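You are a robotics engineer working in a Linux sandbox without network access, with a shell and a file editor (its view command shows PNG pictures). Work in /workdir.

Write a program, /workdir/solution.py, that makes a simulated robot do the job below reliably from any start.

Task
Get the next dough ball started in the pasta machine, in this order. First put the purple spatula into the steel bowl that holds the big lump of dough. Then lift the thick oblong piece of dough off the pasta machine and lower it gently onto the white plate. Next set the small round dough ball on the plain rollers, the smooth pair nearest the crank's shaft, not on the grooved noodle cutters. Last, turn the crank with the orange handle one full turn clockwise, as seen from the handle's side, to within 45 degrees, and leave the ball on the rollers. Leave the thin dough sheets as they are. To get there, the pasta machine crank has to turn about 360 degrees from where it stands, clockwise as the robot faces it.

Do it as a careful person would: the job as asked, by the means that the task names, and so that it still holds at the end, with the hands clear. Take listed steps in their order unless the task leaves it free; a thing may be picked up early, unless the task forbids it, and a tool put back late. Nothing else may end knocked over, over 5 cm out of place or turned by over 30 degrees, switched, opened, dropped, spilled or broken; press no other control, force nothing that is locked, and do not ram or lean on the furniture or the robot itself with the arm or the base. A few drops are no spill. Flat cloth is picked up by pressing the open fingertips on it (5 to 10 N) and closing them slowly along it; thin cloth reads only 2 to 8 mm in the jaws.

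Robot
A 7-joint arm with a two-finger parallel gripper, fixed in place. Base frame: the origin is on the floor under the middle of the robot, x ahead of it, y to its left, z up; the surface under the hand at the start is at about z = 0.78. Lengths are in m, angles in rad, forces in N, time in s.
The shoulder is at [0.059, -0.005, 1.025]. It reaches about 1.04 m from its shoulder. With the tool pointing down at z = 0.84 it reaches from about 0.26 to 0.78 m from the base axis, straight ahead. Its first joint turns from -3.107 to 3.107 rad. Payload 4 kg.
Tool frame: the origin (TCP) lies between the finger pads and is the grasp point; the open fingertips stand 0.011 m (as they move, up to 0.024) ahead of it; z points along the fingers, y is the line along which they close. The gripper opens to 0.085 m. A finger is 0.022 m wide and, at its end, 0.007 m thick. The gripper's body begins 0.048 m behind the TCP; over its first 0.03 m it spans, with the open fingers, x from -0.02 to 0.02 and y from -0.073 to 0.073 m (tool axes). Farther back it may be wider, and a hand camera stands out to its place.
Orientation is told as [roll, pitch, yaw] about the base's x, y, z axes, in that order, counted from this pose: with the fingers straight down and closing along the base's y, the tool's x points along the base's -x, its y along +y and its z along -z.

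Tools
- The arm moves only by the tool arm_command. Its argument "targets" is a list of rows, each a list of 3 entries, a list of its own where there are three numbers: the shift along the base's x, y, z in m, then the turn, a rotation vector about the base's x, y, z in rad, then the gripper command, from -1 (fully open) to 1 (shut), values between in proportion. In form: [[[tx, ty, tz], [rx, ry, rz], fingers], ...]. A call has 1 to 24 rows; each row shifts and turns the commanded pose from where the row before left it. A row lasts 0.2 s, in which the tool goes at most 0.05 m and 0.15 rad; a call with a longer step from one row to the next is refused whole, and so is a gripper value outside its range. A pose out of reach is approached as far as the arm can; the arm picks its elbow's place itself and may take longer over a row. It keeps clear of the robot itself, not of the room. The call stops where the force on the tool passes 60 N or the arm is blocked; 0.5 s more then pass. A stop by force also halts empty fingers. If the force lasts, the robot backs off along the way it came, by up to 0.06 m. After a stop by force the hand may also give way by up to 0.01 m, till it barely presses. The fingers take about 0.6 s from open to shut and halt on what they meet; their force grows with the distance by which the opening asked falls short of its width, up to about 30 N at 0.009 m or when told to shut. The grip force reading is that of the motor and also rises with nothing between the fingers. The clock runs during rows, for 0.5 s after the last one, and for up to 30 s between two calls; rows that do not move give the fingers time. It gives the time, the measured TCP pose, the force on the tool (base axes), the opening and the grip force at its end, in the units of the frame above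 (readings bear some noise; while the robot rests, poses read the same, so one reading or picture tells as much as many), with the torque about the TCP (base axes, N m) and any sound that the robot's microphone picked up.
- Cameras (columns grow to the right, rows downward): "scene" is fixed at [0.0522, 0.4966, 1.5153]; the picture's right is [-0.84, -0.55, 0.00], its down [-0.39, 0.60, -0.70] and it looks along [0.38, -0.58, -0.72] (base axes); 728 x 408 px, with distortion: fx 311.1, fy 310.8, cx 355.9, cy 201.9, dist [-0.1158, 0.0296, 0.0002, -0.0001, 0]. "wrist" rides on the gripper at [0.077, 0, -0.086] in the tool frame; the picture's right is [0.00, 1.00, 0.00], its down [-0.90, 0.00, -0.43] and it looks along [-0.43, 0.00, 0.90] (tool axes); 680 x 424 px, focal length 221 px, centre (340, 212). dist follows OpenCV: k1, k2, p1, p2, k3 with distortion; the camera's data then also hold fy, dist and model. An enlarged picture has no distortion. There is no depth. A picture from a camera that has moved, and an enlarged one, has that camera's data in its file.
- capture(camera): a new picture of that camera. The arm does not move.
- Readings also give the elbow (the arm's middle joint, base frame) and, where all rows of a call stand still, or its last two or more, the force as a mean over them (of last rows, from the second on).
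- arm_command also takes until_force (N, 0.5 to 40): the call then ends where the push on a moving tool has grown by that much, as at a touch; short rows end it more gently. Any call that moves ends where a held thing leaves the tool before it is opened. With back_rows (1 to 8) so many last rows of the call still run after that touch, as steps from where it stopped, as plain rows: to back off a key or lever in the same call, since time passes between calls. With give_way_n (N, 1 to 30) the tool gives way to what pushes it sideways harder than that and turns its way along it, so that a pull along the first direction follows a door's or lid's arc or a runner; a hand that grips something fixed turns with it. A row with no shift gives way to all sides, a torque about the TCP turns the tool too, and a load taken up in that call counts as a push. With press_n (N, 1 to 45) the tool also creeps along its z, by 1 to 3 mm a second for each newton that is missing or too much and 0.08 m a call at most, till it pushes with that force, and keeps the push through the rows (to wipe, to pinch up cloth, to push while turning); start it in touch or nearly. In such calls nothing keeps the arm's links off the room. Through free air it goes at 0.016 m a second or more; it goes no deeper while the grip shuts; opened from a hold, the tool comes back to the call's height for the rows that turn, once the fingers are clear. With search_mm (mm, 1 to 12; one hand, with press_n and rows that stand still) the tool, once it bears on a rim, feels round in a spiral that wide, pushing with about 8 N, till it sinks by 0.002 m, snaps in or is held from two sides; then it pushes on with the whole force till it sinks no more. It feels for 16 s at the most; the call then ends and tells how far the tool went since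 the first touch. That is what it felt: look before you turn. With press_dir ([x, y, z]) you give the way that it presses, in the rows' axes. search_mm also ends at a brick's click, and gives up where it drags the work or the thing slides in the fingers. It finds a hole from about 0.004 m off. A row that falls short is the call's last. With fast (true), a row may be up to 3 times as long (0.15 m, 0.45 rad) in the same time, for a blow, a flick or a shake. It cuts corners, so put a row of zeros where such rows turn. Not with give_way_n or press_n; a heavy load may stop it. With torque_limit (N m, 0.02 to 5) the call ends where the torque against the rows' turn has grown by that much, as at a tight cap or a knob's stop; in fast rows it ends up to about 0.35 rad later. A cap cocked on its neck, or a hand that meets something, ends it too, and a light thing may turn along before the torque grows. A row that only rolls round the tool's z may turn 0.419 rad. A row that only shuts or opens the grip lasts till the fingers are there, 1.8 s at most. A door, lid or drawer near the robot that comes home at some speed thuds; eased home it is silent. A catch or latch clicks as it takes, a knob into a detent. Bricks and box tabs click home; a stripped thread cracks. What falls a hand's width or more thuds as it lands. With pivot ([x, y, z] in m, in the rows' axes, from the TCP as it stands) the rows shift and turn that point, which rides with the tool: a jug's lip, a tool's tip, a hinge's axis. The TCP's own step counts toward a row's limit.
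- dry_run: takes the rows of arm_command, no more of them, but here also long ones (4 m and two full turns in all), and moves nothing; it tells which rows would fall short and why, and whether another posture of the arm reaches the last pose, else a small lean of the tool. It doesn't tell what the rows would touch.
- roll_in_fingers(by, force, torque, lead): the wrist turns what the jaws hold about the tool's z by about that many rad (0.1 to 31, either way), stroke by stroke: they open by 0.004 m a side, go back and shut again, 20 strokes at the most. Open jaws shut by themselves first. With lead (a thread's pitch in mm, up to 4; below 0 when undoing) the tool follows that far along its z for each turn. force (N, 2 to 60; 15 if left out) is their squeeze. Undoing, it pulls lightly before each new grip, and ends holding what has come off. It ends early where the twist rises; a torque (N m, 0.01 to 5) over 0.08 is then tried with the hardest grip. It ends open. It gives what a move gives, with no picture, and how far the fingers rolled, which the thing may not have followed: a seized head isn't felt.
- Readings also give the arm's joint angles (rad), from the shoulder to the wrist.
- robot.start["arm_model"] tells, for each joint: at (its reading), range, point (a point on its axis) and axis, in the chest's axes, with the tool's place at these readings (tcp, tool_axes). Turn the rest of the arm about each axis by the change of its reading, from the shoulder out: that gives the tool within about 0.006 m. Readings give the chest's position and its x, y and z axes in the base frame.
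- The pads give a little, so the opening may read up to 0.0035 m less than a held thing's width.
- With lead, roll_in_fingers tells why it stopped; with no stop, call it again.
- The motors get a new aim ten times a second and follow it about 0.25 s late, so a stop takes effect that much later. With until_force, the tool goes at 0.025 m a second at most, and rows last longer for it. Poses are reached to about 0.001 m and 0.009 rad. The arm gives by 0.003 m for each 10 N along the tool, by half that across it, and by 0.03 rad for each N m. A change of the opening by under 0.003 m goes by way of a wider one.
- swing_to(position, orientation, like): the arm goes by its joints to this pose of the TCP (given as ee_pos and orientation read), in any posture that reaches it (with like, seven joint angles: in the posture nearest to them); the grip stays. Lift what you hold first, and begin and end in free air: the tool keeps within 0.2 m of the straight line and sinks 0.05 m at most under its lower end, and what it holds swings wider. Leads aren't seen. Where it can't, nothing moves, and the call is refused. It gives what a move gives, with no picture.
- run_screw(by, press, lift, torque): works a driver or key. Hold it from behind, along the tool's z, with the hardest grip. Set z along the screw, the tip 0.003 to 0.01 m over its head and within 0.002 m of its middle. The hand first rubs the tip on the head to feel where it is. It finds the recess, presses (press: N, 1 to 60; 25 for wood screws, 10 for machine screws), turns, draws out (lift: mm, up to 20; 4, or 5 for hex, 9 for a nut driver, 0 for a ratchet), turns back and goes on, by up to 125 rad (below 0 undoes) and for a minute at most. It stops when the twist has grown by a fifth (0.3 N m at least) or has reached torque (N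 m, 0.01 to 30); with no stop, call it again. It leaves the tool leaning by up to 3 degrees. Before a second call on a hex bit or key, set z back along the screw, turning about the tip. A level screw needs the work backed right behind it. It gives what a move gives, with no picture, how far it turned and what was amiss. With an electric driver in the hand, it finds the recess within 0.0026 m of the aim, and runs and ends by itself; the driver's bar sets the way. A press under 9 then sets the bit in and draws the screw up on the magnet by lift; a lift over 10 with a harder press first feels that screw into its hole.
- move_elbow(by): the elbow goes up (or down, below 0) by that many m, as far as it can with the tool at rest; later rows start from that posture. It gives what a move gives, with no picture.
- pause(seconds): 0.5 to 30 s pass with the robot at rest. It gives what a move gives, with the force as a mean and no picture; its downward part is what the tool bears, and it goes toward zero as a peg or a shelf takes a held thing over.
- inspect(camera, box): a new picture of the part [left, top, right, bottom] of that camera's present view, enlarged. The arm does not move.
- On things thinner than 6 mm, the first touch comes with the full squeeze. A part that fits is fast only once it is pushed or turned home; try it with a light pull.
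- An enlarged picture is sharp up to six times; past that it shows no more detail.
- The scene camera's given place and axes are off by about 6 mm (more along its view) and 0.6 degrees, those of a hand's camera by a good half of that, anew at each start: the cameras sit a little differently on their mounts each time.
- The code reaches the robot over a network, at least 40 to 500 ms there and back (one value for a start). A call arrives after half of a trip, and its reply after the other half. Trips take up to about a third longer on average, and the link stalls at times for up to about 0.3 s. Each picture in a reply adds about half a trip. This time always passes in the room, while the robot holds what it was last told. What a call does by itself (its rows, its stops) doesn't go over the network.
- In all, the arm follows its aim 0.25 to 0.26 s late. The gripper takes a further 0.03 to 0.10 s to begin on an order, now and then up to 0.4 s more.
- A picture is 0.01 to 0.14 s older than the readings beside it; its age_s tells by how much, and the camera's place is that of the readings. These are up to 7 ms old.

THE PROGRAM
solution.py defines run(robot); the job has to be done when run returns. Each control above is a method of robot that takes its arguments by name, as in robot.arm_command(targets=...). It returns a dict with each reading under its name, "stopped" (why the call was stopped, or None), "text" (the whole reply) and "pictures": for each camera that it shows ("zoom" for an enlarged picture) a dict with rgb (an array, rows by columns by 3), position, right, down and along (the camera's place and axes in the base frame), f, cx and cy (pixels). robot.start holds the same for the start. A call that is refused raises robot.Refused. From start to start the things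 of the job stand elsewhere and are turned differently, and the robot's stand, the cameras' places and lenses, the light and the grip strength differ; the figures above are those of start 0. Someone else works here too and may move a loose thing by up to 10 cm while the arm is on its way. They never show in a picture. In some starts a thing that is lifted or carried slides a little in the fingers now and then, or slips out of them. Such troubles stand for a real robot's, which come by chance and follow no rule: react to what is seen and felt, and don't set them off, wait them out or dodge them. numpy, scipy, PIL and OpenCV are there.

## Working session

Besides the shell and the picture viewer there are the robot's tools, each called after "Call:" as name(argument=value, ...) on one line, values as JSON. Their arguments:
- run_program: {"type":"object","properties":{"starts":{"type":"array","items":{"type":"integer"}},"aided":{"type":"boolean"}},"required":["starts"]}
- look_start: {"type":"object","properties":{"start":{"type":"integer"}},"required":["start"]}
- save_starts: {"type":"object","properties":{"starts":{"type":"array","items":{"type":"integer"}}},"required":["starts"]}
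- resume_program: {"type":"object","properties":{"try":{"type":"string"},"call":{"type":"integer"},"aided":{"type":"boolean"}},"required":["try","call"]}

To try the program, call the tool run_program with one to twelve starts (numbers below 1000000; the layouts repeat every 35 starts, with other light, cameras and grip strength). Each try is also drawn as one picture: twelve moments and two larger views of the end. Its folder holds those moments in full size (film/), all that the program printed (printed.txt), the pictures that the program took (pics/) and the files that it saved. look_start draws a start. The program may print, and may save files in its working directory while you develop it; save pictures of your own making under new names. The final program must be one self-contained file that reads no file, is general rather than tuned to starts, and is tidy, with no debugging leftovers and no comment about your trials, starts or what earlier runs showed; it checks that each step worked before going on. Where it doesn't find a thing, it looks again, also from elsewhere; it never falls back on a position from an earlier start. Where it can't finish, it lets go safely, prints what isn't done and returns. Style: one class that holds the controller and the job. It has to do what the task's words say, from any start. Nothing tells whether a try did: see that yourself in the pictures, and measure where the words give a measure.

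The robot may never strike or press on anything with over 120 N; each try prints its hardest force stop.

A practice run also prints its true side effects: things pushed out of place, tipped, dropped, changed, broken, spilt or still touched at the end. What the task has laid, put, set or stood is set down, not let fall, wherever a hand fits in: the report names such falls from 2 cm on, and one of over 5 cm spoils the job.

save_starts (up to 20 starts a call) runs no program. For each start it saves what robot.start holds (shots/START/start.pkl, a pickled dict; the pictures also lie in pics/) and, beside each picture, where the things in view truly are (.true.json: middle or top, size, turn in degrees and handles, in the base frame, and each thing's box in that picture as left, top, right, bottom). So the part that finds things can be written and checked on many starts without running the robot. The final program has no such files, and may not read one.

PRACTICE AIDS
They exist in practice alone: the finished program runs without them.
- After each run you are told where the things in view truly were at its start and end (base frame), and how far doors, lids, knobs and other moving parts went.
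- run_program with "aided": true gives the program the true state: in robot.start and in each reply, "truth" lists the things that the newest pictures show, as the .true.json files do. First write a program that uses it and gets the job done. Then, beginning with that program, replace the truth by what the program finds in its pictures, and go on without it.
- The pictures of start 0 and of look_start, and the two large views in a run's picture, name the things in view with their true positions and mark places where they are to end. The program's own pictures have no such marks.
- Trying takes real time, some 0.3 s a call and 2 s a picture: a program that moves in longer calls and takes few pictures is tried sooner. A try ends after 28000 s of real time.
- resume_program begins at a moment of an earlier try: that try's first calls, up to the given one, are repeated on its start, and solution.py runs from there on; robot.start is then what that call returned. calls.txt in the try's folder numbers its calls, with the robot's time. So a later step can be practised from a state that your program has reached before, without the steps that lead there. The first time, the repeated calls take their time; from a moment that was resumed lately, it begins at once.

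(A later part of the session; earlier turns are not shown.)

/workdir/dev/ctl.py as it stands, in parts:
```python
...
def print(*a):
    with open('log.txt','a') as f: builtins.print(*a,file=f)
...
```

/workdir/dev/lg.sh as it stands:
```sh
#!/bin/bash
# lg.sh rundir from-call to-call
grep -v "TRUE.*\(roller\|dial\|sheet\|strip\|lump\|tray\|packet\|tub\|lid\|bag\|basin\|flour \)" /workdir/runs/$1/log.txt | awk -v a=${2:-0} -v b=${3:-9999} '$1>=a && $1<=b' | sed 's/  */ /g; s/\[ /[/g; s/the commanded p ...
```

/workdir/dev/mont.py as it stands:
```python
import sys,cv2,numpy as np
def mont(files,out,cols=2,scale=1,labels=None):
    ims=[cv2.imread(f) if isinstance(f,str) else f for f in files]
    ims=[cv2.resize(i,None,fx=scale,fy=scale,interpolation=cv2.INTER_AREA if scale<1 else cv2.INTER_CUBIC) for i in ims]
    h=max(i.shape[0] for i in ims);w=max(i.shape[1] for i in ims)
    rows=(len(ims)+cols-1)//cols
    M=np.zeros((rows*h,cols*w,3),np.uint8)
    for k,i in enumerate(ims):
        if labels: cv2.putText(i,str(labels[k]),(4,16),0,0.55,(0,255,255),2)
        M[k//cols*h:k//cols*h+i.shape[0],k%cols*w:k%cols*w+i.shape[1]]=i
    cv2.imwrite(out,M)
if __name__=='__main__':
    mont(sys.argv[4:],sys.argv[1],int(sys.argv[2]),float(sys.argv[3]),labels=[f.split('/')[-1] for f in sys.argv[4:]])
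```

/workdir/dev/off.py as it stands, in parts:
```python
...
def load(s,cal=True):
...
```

View /workdir/dev/a.png

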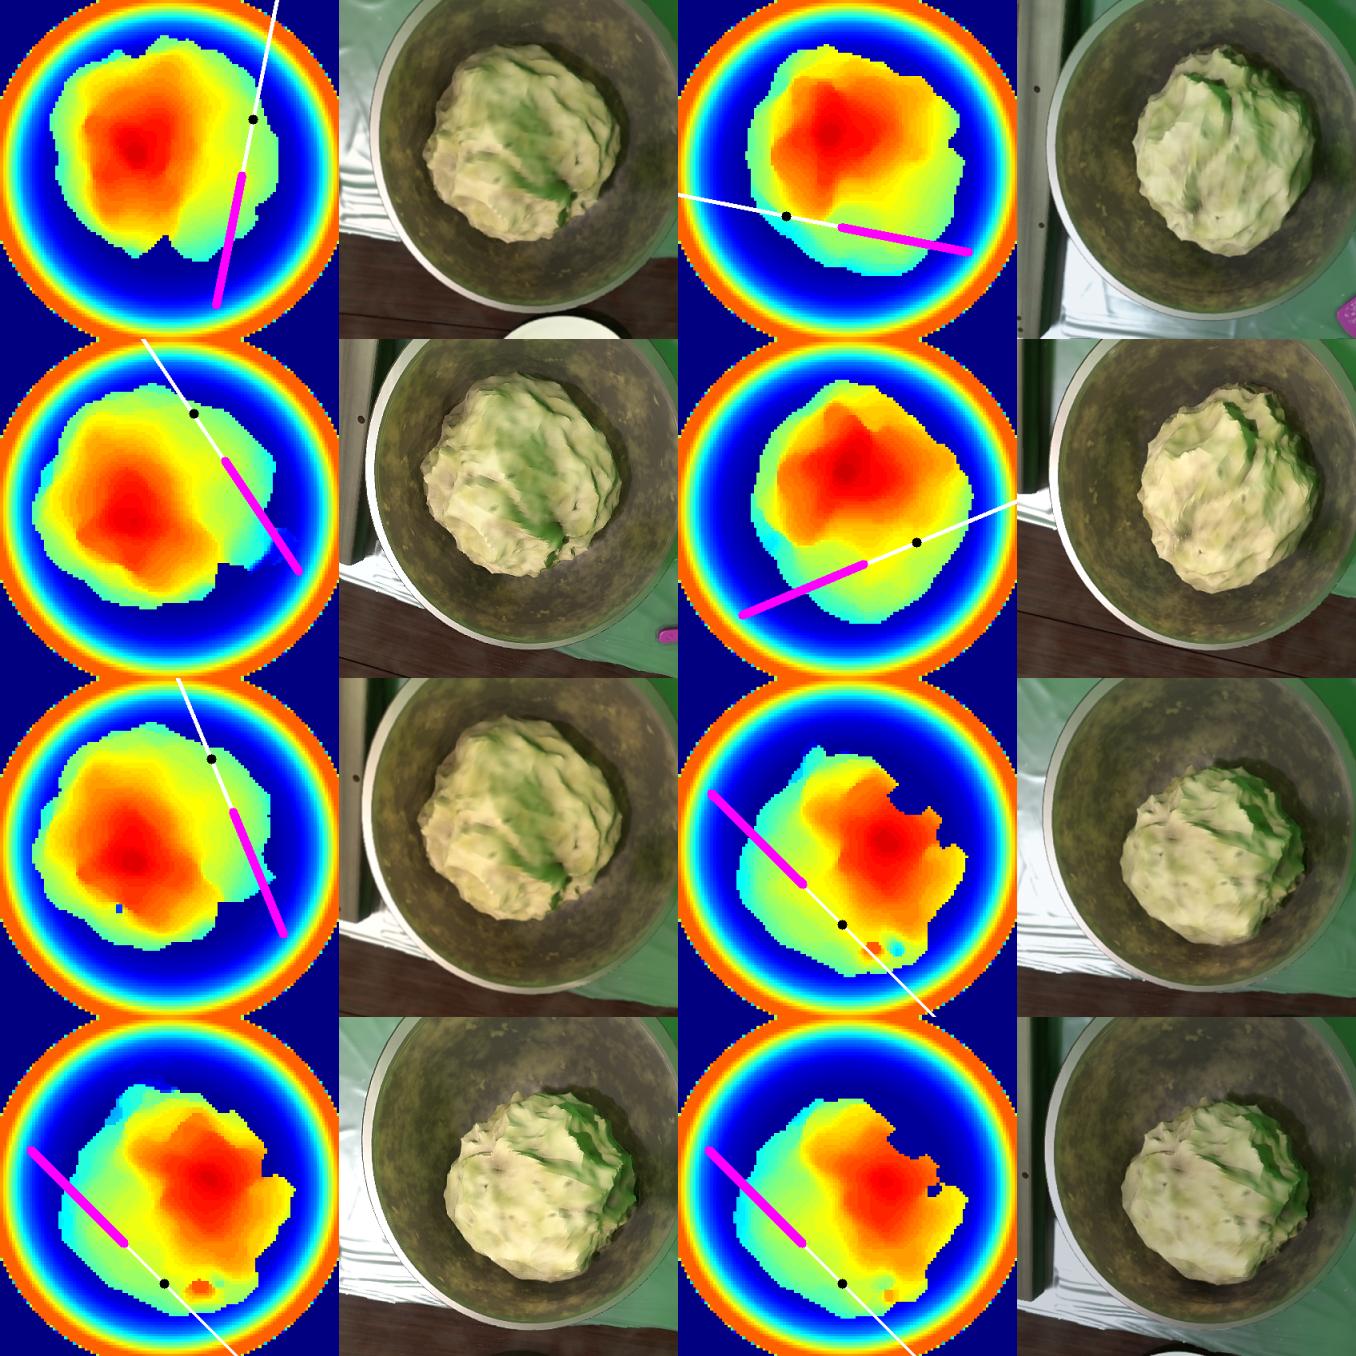

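View /workdir/runs/010_start9/film.png

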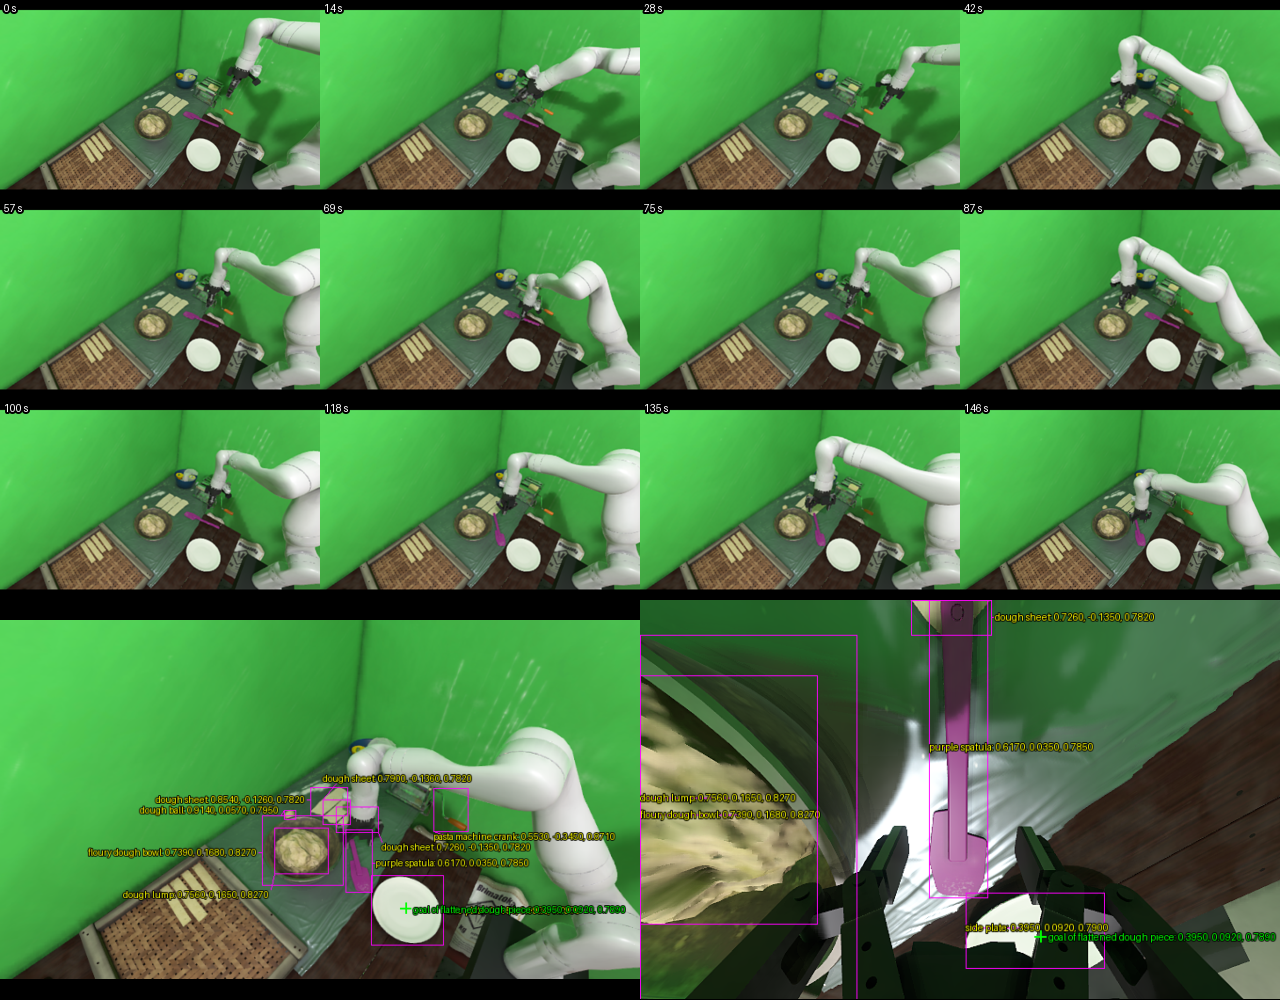

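```bash
cd /workdir && dev/lg.sh 010_start5 10 24 | head -20; ls runs/010_start5/pics/*.png | xargs -n1 basename | tr '\n' ' ' | cut -c1-500; echo; ls runs/010_start1/pics/*.png | xargs -n1 basename | tr '\n' ' ' | cut -c1-420; echo; grep -l "side plate" runs/00[2-8]*/printed.txt; cat runs/007_start0/printed.txt | cut -c1-170 | head -40
```

```text
 10 20.1 = calibrate None (([1.7609, -0.0015, 1.5728, -3.8118, -2.0357, 6.0616]), 0.7791, 0.02)
 10 20.1 = find_spatula ([0.5822 -0.1118 0.7857] [-0.4712 0.882 -0.0119]) 
 10 20.1 = find_plate [0.2826 -0.0822 0.7981] 0.88
 10 20.1 = find_bowl [0.6095 0.2088 0.8721] 0.72
 10 20.1 = find_ball [0.8638 0.0604 0.7951] 0.71
 10 20.1 = find_handle [0.9075 0.6431 0.7613] [-0.8172 -0.5764 0. ] 0.017 
 10 20.1 > locate_machine
 11 29.2 TRUE rolling pin [0.71, 0.885, 0.808] 0.0 0 
 14 32.9 ! locate_machine Mishap('a place that the job needs is out of reach')
 14 32.9 ! survey Mishap('a place that the job needs is out of reach')
 14 32.9 > recover
 17 37.0 = release None (([0.6843, 0.486 , 0.9618]), 0.0853, 0.0, [0.628, 0.792, -0.073, 1.199, 0.155, 0.428, -0.991])
 18 38.0 > survey
000_scene.png 000_wrist.png 003_wrist.png 005_wrist.png 008_wrist.png 010_wrist.png 013_wrist.png 018_zoom.png 026_wrist.png 028_wrist.png 031_wrist.png 033_wrist.png 036_wrist.png 039_zoom.png 041_zoom.png 043_zoom.png 046_zoom.png 048_zoom.png 050_zoom.png 053_zoom.png 055_zoom.png 057_zoom.png 060_zoom.png 062_zoom.png 069_wrist.png 077_wrist.png 080_zoom.png 082_zoom.png 084_zoom.png 087_wrist.png 089_zoom.png 091_zoom.png 093_zoom.png 096_wrist.png 098_zoom.png 100_zoom.png 102_zoom.png 114

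000_scene.png 000_wrist.png 003_wrist.png 005_wrist.png 008_wrist.png 010_wrist.png 013_wrist.png 016_zoom.png 018_zoom.png 020_zoom.png 023_zoom.png 025_zoom.png 027_zoom.png 030_zoom.png 032_zoom.png 034_zoom.png 037_zoom.png 039_zoom.png 046_wrist.png 055_wrist.png 063_zoom.png 065_zoom.png 067_zoom.png 069_zoom.png 071_zoom.png 074_zoom.png 076_zoom.png 082_wrist.png 089_wrist.png 091_zoom.png 093_zoom.png 096_zo

runs/002_start0/printed.txt
```

```bash
cd /workdir/runs && python ../dev/mont.py ../dev/a.png 3 0.8 010_start1/pics/055_wrist.png 010_start1/pics/06[35]_zoom.png 010_start5/pics/0{69,77}_wrist.png 010_start5/pics/080_zoom.png; grep -n "plate" 004_start0/printed.txt 005_start0/printed.txt | cut -c1-200 | head; cat 007_start0/calls.txt | head -0; sed -n '/^def run/,$p' 007_start0/solution.py | head -0; ls 004_start0 005_start0 007_start0; cut -c1-150 005_start0/printed.txt | sed -n 8,30p
```

```text
004_start0:
a0.pkl
a0_zoom.png
a1.pkl
a1_zoom.png
calls.txt
film
film.png
g64.pkl
g64_zoom.png
g68.pkl
g68_zoom.png
g72.pkl
g72_zoom.png
g76.pkl
g76_zoom.png
g80.pkl
g80_zoom.png
l1.pkl
l1_zoom.png
l2.pkl
l2_zoom.png
l2s.pkl
l2s_zoom.png
pics
printed.txt
solution.py

005_start0:
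a0.pkl
a0_zoom.png
a1.pkl
a1_zoom.png
calls.txt
film
film.png
g0.pkl
g0_zoom.png
g1.pkl
g1_zoom.png
g2.pkl
g2_zoom.png
l1.pkl
l1_zoom.png
l2.pkl
l2_zoom.png
l3.pkl
l3_zoom.png
l3s.pkl
l3s_zoom.png
p0.pkl
p0_zoom.png
p1.pkl
p1_zoom.png
pics
printed.txt
solution.py

007_start0:
calls.txt
film
film.png
l2.pkl
l2_zoom.png
l3s.pkl
l3s_zoom.png
log.txt
pics
printed.txt
solution.py
mv 14.1 [0.5324, -0.3935, 0.9222] err [-0.3 -2.4  2.8] [-0.002  0.    -0.004] F [0.0, -1.5, 3.7] [0.04, -0.05, 0.01] w 0.0392 0.0 q [-0.5, 0.7, 0.08, 
   piece {'name': 'flattened dough piece', 'centre': [0.532, -0.397, 0.9], 'corners': [[0.567, -0.381, 0.884], [0.498, -0.378, 0.889], [0.496, -0.414,
mv 15.8 [0.5329, -0.3918, 0.9206] err [ 0.2 -0.7  1.2] [ 0.    -0.    -0.004] F [0.8, 0.5, 1.9] [0.03, 0.01, 0.0] w 0.0329 0.9 q [-0.5, 0.7, 0.08, 1.3
   piece {'name': 'flattened dough piece', 'centre': [0.532, -0.395, 0.9], 'corners': [[0.568, -0.381, 0.889], [0.498, -0.377, 0.888], [0.496, -0.412,
mv 18.2 [0.5334, -0.3912, 0.9209] err [ 0.7 -0.1  1.5] [ 0.003 -0.002 -0.001] F [0.5, 1.7, 1.3] [0.01, 0.03, -0.03] w 0.0264 0.1 q [-0.5, 0.7, 0.07, 1
   piece {'name': 'flattened dough piece', 'centre': [0.533, -0.394, 0.901], 'corners': [[0.569, -0.381, 0.887], [0.498, -0.377, 0.887], [0.497, -0.41
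mv 19.9 [0.5345, -0.3946, 0.9246] err [-0.9  1.6 -6.8] [ 0.001 -0.002 -0.003] F [0.1, 1.2, 0.3] [0.01, 0.02, 0.0] w 0.0255 1.1 q [-0.51, 0.7, 0.07, 1.
   piece {'name': 'flattened dough piece', 'centre': [0.534, -0.397, 0.902], 'corners': [[0.57, -0.382, 0.89], [0.499, -0.378, 0.889], [0.497, -0.415,
mv 22.3 [0.5334, -0.3944, 0.9839] err [-1.1  0.2 -0.7] [ 0.002 -0.     0.002] F [0.0, -0.1, 0.6] [-0.02, 0.02, 0.05] w 0.0255 0.1 q [-0.51, 0.65, 0.06
   piece {'name': 'flattened dough piece', 'centre': [0.534, -0.396, 0.901], 'corners': [[0.57, -0.381, 0.888], [0.499, -0.378, 0.888], [0.497, -0.414
mv 24.8 [0.55, -0.2003, 0.9793] err [ 0.  -0.3 -0.7] [-0.003 -0.002  0.004] F [-0.2, 0.3, -0.3] [0.05, 0.01, 0.0] w 0.0255 0.1 q [-0.43, 0.57, -0.07, 
mv 27.9 [0.3291, 0.0612, 0.8805] err [0.1 0.2 0.5] [-0.003 -0.002  0.002] F [-0.4, 0.1, -0.1] [-0.03, -0.05, 0.04] w 0.0255 0.0 q [0.05, 0.2, -0.2, 2.
   piece {'name': 'flattened dough piece', 'centre': [0.534, -0.396, 0.901], 'corners': [[0.57, -0.381, 0.888], [0.499, -0.378, 0.888], [0.497, -0.414
mv 32.4 [0.3288, 0.0595, 0.8212] err [-0.2 -1.5 21.2] [0.    0.    0.004] F [0.4, -0.8, 1.8] [0.03, 0.01, -0.01] w 0.0255 0.1 q [0.09, 0.37, -0.15, 2.
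   piece {'name': 'flattened dough piece', 'centre': [0.534, -0.396, 0.901], 'corners': [[0.57, -0.381, 0.888], [0.499, -0.378, 0.888], [0.497, -0.414
mv 33.9 [0.3292, 0.0595, 0.8203] err [ 0.4  0.  -0.9] [ 0.     0.    -0.002] F [0.7, -0.2, 2.0] [0.03, 0.0, -0.05] w 0.0504 0.0 q [0.09, 0.37, -0.15, 
   piece {'name': 'flattened dough piece', 'centre': [0.534, -0.396, 0.901], 'corners': [[0.57, -0.381, 0.888], [0.499, -0.378, 0.888], [0.497, -0.414
mv 35.0 [0.3292, 0.061, 0.881] err [ 0.4  1.5 -0.2] [-0.    -0.002 -0.002] F [-0.6, -1.1, -0.2] [0.0, 0.0, 0.0] w 0.0504 0.1 q [0.05, 0.2, -0.2, 2.28,
   piece {'name': 'flattened dough piece', 'centre': [0.534, -0.396, 0.901], 'corners': [[0.57, -0.381, 0.888], [0.499, -0.378, 0.888], [0.497, -0.414
```

View /workdir/dev/a.png

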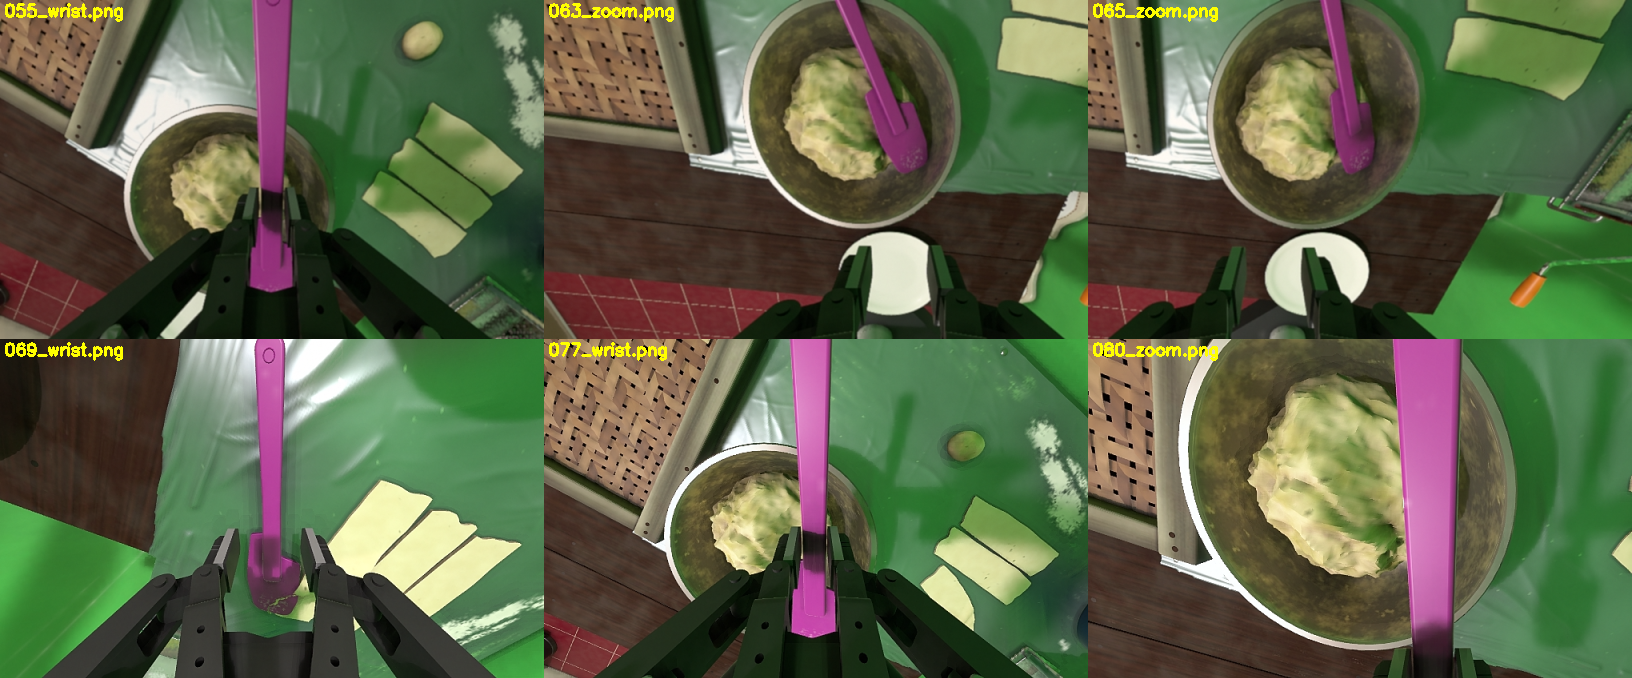

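```bash
cd /workdir && python - <<'E'
import pickle,glob,os
for d in ('002_start0','003_start0','004_start0','005_start0','005_start2','005_start3','006_start2','007_start0'):
    last={}
    for f in sorted(glob.glob(f'runs/{d}/*.pkl'),key=os.path.getmtime):
        r=pickle.load(open(f,'rb'))
        for t in r.get('truth') or []:
            if t['name'] in('side plate','purple spatula','floury dough bowl','dough ball'):
                c=(t['centre'],t.get('yaw'))
                if t['name'] in last and max(abs(a-b) for a,b in zip(c[0],last[t['name']][0][0]))>0.01 and t['name']!='dough ball': print(d,t['name'],last[t['name']],'->',c,os.path.basename(f),r.get('clock'))
                last[t['name']]=(c,os.path.basename(f))
E
python dev/mont.py dev/a.png 4 0.5 runs/005_start0/{l3s,l3,p0,p1}_zoom.png; tail -12 runs/005_start0/calls.txt | tr '\n' ';'
```

```text
005_start0 side plate (([0.329, 0.061, 0.79], -25.0), 'l3s.pkl') -> ([0.363, -0.002, 0.79], -31.0) p0.pkl None
17 22.3 s arm_command;18 22.5 s inspect;19 24.8 s arm_command;20 27.9 s arm_command;21 28.1 s inspect;22 28.5 s capture;23 28.9 s inspect;24 32.4 s arm_command;25 32.6 s inspect;26 33.9 s arm_command;27 35.0 s arm_command;28 35.3 s inspect;
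```

View /workdir/runs/005_start0/film.png

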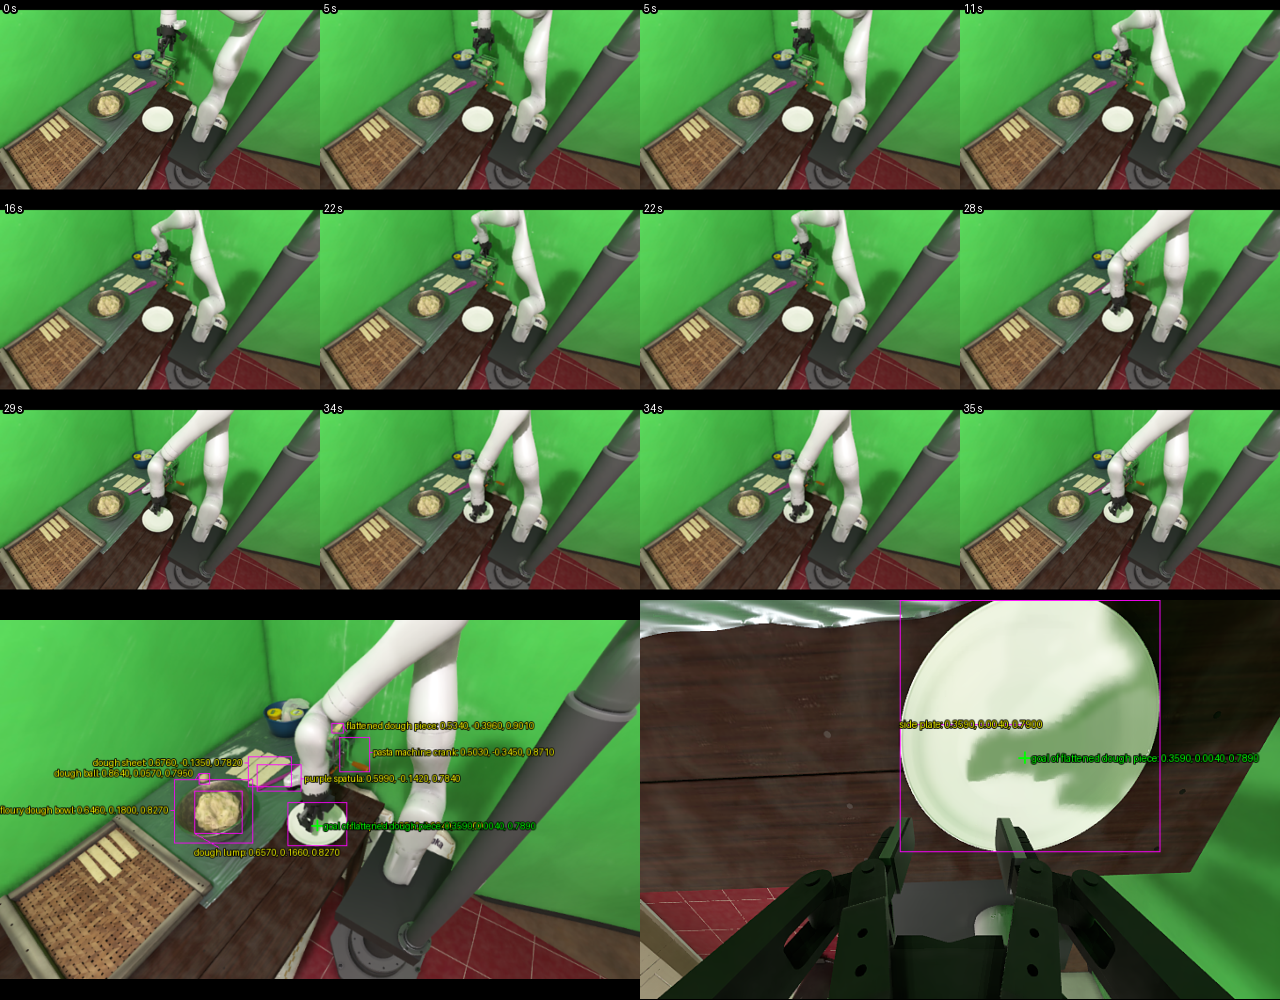

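```bash
cd /workdir && wc -l src/*.py && cat src/00_head.py src/10_motion.py
```

```text
  115 src/00_head.py
  168 src/10_motion.py
  137 src/20_views.py
  153 src/30_find.py
   99 src/40_plan.py
  156 src/50_look.py
  250 src/60_job.py
 1078 total
"""Start the next dough ball in the pasta machine.

The spatula goes into the bowl, the oblong piece of dough onto the plate and the
ball onto the plain rollers; then the crank is turned once. Units are m, rad and N.
"""
import itertools
from types import SimpleNamespace

import cv2
import numpy as np
from scipy import ndimage
from scipy.optimize import least_squares, minimize
from scipy.spatial.transform import Rotation

UP = np.array([0.0, 0.0, 1.0])
FLAT = np.array([1.0, 1.0, 0.0])
TOOL_DOWN = np.diag([-1.0, 1.0, -1.0])

# The arm and its hand.
OPEN = 0.085
HAND_LENGTH = 0.31
WRIST_REACH = (0.275, 0.712)
SPIN_RANGE = 2.85
CAMERA_AT = np.array([0.077, 0.0, -0.086])
HAND_SPHERES = np.array([  # x, y, z in the tool's frame, and radius
    (0, 0.03, -0.005, 0.015), (0, -0.03, -0.005, 0.015),
    (0, 0.05, -0.055, 0.022), (0, -0.05, -0.055, 0.022),
    (0.08, 0.025, -0.1, 0.025), (0.08, -0.025, -0.1, 0.025),
    (-0.045, 0, -0.11, 0.025), (0.055, 0, -0.16, 0.03),
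    (0, 0, -0.09, 0.042), (0, 0, -0.14, 0.046), (0, 0, -0.2, 0.048), (0, 0, -0.26, 0.05)])

TABLE_ABOUT = 0.78
TRAVEL_HEIGHT = 0.18
TRIES = 5

# The loose things; heights are counted from the table.
SPATULA_LENGTH, SPATULA_THICKNESS = 0.266, 0.008
BOWL_RADIUS, BOWL_HEIGHT = 0.118, 0.093
BOWL_WALL = ([0.07, 0.087, 0.095, 0.101, 0.107, 0.113, 0.118, 0.126, 0.127],
             [0.003, 0.01, 0.02, 0.03, 0.05, 0.075, 0.095, 0.095, 0.0])
PLATE_RADIUS, PLATE_HEIGHT, PLATE_FLOOR = 0.1, 0.019, 0.007
BALL_RADIUS, BALL_RESTING = 0.018, 0.016
BALL_DEPTH = 0.012  # how far ahead of the TCP the ball's centre is held

# The machine. Its frame stands between the plain rollers, with x along them and away
# from the crank, y toward the crank's shaft and z up. Its long edges are given as (y, z).
ROLLER_HEIGHT = 0.1
SHAFT = np.array([0.0, 0.0145, 0.0])
HANDLE_BACK, CRANK_RADIUS = 0.228, 0.083
GUIDE_EDGE, GUIDE_SLOPE = (-0.0133, 0.0163), -0.4
BALL_SEAT = np.array([0.0, 0.0, 0.029])
MACHINE_EDGES = np.array([(47.5, 12), (33, 21), (14, 18), (-13.3, 16.3), (-32.5, 24), (-51.5, 22),
                          (-65.5, 19), (-84, 19), (-92, 22), (-101, 21)]) / 1000


def turn(vector):
    return Rotation.from_rotvec(vector).as_matrix()


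def turn_vector(matrix):
    return Rotation.from_matrix(matrix).as_rotvec()


def unit(vectors):
    return vectors / np.maximum(np.linalg.norm(vectors, axis=-1, keepdims=True), 1e-9)


def wrap(angle):
    return (angle + np.pi) % (2 * np.pi) - np.pi


def heading(angle):
    return np.stack([np.cos(angle), np.sin(angle), np.zeros_like(angle)], -1)


def bearing(vector):
    return np.arctan2(vector[1], vector[0])


def flat_distance(a, b):
    return np.linalg.norm((a - b) * FLAT, axis=-1)


def level_grid(centre, half, cell):
    """A level square of points about a centre."""
    steps = np.arange(-half, half + cell / 2, cell)
    return centre + np.stack(np.meshgrid(steps, steps, [0.0], indexing="ij"), -1)[:, :, 0]


def meet(origins, rays):
    """The point nearest to several lines of sight."""
    across = np.eye(3) - rays[:, :, None] * rays[:, None, :]
    return np.linalg.lstsq(across.sum(0), np.einsum("nij,nj->i", across, origins), rcond=None)[0]


def tool_axes(spin, lean=0.0, toward=0.0):
    """Tool axes with the camera on the side `spin` and the fingers leaning `toward`."""
    return turn(-lean * heading(toward + np.pi / 2)) @ turn((spin + np.pi) * UP) @ TOOL_DOWN


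def spin_and_tilt(axes):
    """The side of the camera, and the turn that takes the fingers away from straight down."""
    tilt = unit(np.cross(-UP, axes[:, 2])) * np.arccos(np.clip(-axes[2, 2], -1, 1))
    return bearing(turn(-tilt) @ axes[:, 0]), tilt


def tip_ahead(width):
    """How far the fingertips stand ahead of the TCP at an opening."""
    return 0.011 + 0.94 * (np.sqrt(0.0571 ** 2 - (width / 2 - 0.0049) ** 2) - 0.043)


class Mishap(Exception):
    """Something did not go as planned, so the step at hand has to begin anew."""


class PastaJob:
    """The arm's controller, the perception and the four steps of the job."""

    def __init__(self, robot):
        self.robot = robot
        self.arm = robot.start["arm_model"]
        self.chest = np.array(robot.start["chest position"])
        self.shoulder = self.chest + self.arm["point"][1]
        self.read(robot.start)
        self.aim, self.aim_axes, self.opening = self.pos, self.axes, OPEN
        self.mount_error = np.zeros(6)
        self.cast = self.colour_cast([robot.start["pictures"]["wrist"]])
        self.camera_axes = self.axes.T @ self.view(robot.start["pictures"]["wrist"]).axes
        self.table = TABLE_ABOUT
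        self.facing = self.azimuth(self.pos)
        self.spatula = self.bowl = self.plate = self.ball = self.piece = None
        self.origin = self.frame = self.handle = None
        self.turned = 0.0
        self.taken_from = None

    # ---- Moving ----

    def read(self, reply):
        self.pos = np.array(reply["ee_pos"])
        self.axes = Rotation.from_euler("xyz", reply["orientation"]).as_matrix() @ TOOL_DOWN
        self.width = reply["width"]

    def azimuth(self, point):
        return bearing(point - self.shoulder)

    def tool_pose(self, joints):
        pos, axes = np.array(self.arm["tcp"]), np.array(self.arm["tool_axes"]).T
        for i in reversed(range(7)):
            step = turn(unit(np.array(self.arm["axis"][i])) * (joints[i] - self.arm["at"][i]))
            pos = step @ (pos - self.arm["point"][i]) + self.arm["point"][i]
            axes = step @ axes
        return pos + self.chest, axes

    def posture(self, pos, axes):
        """Joint angles, with the elbow up, that bring the tool to a pose."""
        azimuth = self.azimuth(pos)
        low, high = np.array(self.arm["range"]).T
        guess = [-azimuth, 0.5, 0, 1.3, 0, 1.3, wrap(spin_and_tilt(axes)[0] - azimuth)]

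        def miss(joints):
            p, r = self.tool_pose(joints)
            return np.r_[10 * (p - pos), 3 * turn_vector(r @ axes.T), 0.03 * joints[2]]

        guess = np.clip(guess, low + 0.06, high - 0.06)
        return least_squares(miss, guess, bounds=(low + 0.05, high - 0.05)).x

    def in_reach(self, pos, axes):
        wrist = pos - HAND_LENGTH * axes[:, 2]
        return (WRIST_REACH[0] <= np.linalg.norm(wrist - self.shoulder) <= WRIST_REACH[1]
                and abs(wrap(spin_and_tilt(axes)[0] - self.azimuth(wrist))) < SPIN_RANGE)

    def upright(self, point, spin, offset=(0, 0, 0)):
        """The most nearly vertical pose in reach that has a point at an offset in the tool's frame."""
        for lean in sorted(np.arange(-0.6, 0.9, 0.03), key=abs):
            axes = tool_axes(spin, lean, self.azimuth(point))
            if self.in_reach(point - axes @ offset, axes):
                return point - axes @ offset, axes
        raise Mishap("a place that the job needs is out of reach")

    def swing(self, pos, axes):
        """Go to a pose in free air by the joints, so that the elbow ends up."""
        angles = Rotation.from_matrix(axes @ TOOL_DOWN).as_euler("xyz")
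        try:
            self.read(self.robot.swing_to(position=pos.tolist(), orientation=angles.tolist(),
                                          like=self.posture(pos, axes).tolist()))
            self.aim, self.aim_axes = self.pos, self.axes
        except self.robot.Refused:
            self.move(pos, axes)

    def follow(self, poses, until_force=None):
        """Run through poses, one a row; True if a touch that was asked for ended it early."""
        fingers = float(np.clip(1 - 2 * self.opening / OPEN, -1, 1))
        options = {"until_force": until_force} if until_force else {}
        for first in range(0, len(poses), 24):
            rows = []
            for pos, axes in poses[first:first + 24]:
                rows.append([(pos - self.aim).tolist(),
                             turn_vector(axes @ self.aim_axes.T).tolist(), fingers])
                self.aim, self.aim_axes = pos, axes
            reply = self.robot.arm_command(targets=rows, **options)
            self.read(reply)
            stopped = reply["stopped"]
            if stopped or np.linalg.norm(self.pos - self.aim) > 0.02:
                self.aim, self.aim_axes = self.pos, self.axes
                if until_force and "as was asked" in (stopped or ""):
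                    return True
                if "left the tool" in (stopped or ""):
                    self.taken_from = None
                raise Mishap(stopped or "the arm fell short of its aim")
        return False

    def move(self, pos, axes=None, step=0.04, until_force=None):
        """Go straight to a pose, spinning the way round that the last joint allows."""
        axes = self.aim_axes if axes is None else axes
        (spin0, tilt0), (spin1, tilt1) = spin_and_tilt(self.aim_axes), spin_and_tilt(axes)
        here, there = self.azimuth(self.aim), self.azimuth(pos)
        spin = wrap(spin1 - spin0)
        if abs(spin) > 0.3:
            spin = wrap(there - here) + wrap(spin1 - there) - wrap(spin0 - here)
        count = int(1 + max(np.linalg.norm(pos - self.aim) / step,
                            (abs(spin) + np.linalg.norm(tilt1 - tilt0)) / (0.07 + 1.5 * step)))
        poses = [(self.aim + u * (pos - self.aim),
                  turn(tilt0 + u * (tilt1 - tilt0)) @ tool_axes(spin0 + u * spin))
                 for u in np.arange(1, count + 1) / count]
        return self.follow(poses, until_force)

    def shift(self, offset, step=0.02, until_force=None):
        return self.move(self.aim + offset, step=step, until_force=until_force)

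    def rise(self, step=0.03):
        """Back out along the fingers to the height at which the hand clears everything."""
        lack = self.table + TRAVEL_HEIGHT - self.aim[2]
        if lack > 0.005:
            self.shift(self.aim_axes[:, 2] * lack / self.aim_axes[2, 2], step)

    def travel(self, pos, axes, step=0.04):
        """Go up, across and down along the fingers to a pose, and end exactly there."""
        self.rise(min(step, 0.03))
        lack = max(self.table + TRAVEL_HEIGHT - pos[2], 0)
        self.move(pos + axes[:, 2] * lack / axes[2, 2], axes, step)
        if lack:
            self.move(pos, axes, min(step, 0.025))
            self.settle(pos, axes)

    def settle(self, pos, axes):
        """Take out what the measured pose still lacks of a pose just gone to."""
        for _ in range(2):
            if 0.0008 < np.linalg.norm(pos - self.pos) < 0.01:
                self.move(self.aim + pos - self.pos, axes @ self.axes.T @ self.aim_axes)

    def grip(self, opening):
        self.opening = opening
        self.follow([(self.aim, self.aim_axes)] * 2)

    def take(self, opening):
        """Close on a thing, and keep in mind where it could be put back."""
        self.grip(opening)
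        self.taken_from = self.aim, self.aim_axes

    def set_down(self, depth, force, opening):
        """Lower what is held until it is borne, open the fingers and draw the hand back."""
        if not self.shift(-depth * UP, 0.003, until_force=force):
            raise Mishap("nothing was felt under the thing in the hand")
        self.release(opening)

    def release(self, opening):
        self.taken_from = None
        self.grip(opening)
        self.shift(-0.03 * self.aim_axes[:, 2], 0.008)
        self.rise()

    def recover(self):
        """Empty the hand, putting a held thing back where it came from, and get clear."""
        try:
            if self.taken_from is not None:
                pos, axes = self.taken_from
                self.travel(pos - 0.04 * axes[:, 2], axes, 0.03)
                self.shift(0.04 * axes[:, 2], 0.003, until_force=2)
        except Mishap:
            pass
        self.release(min(max(self.width + 0.02, self.opening), OPEN))
        self.grip(OPEN)
```

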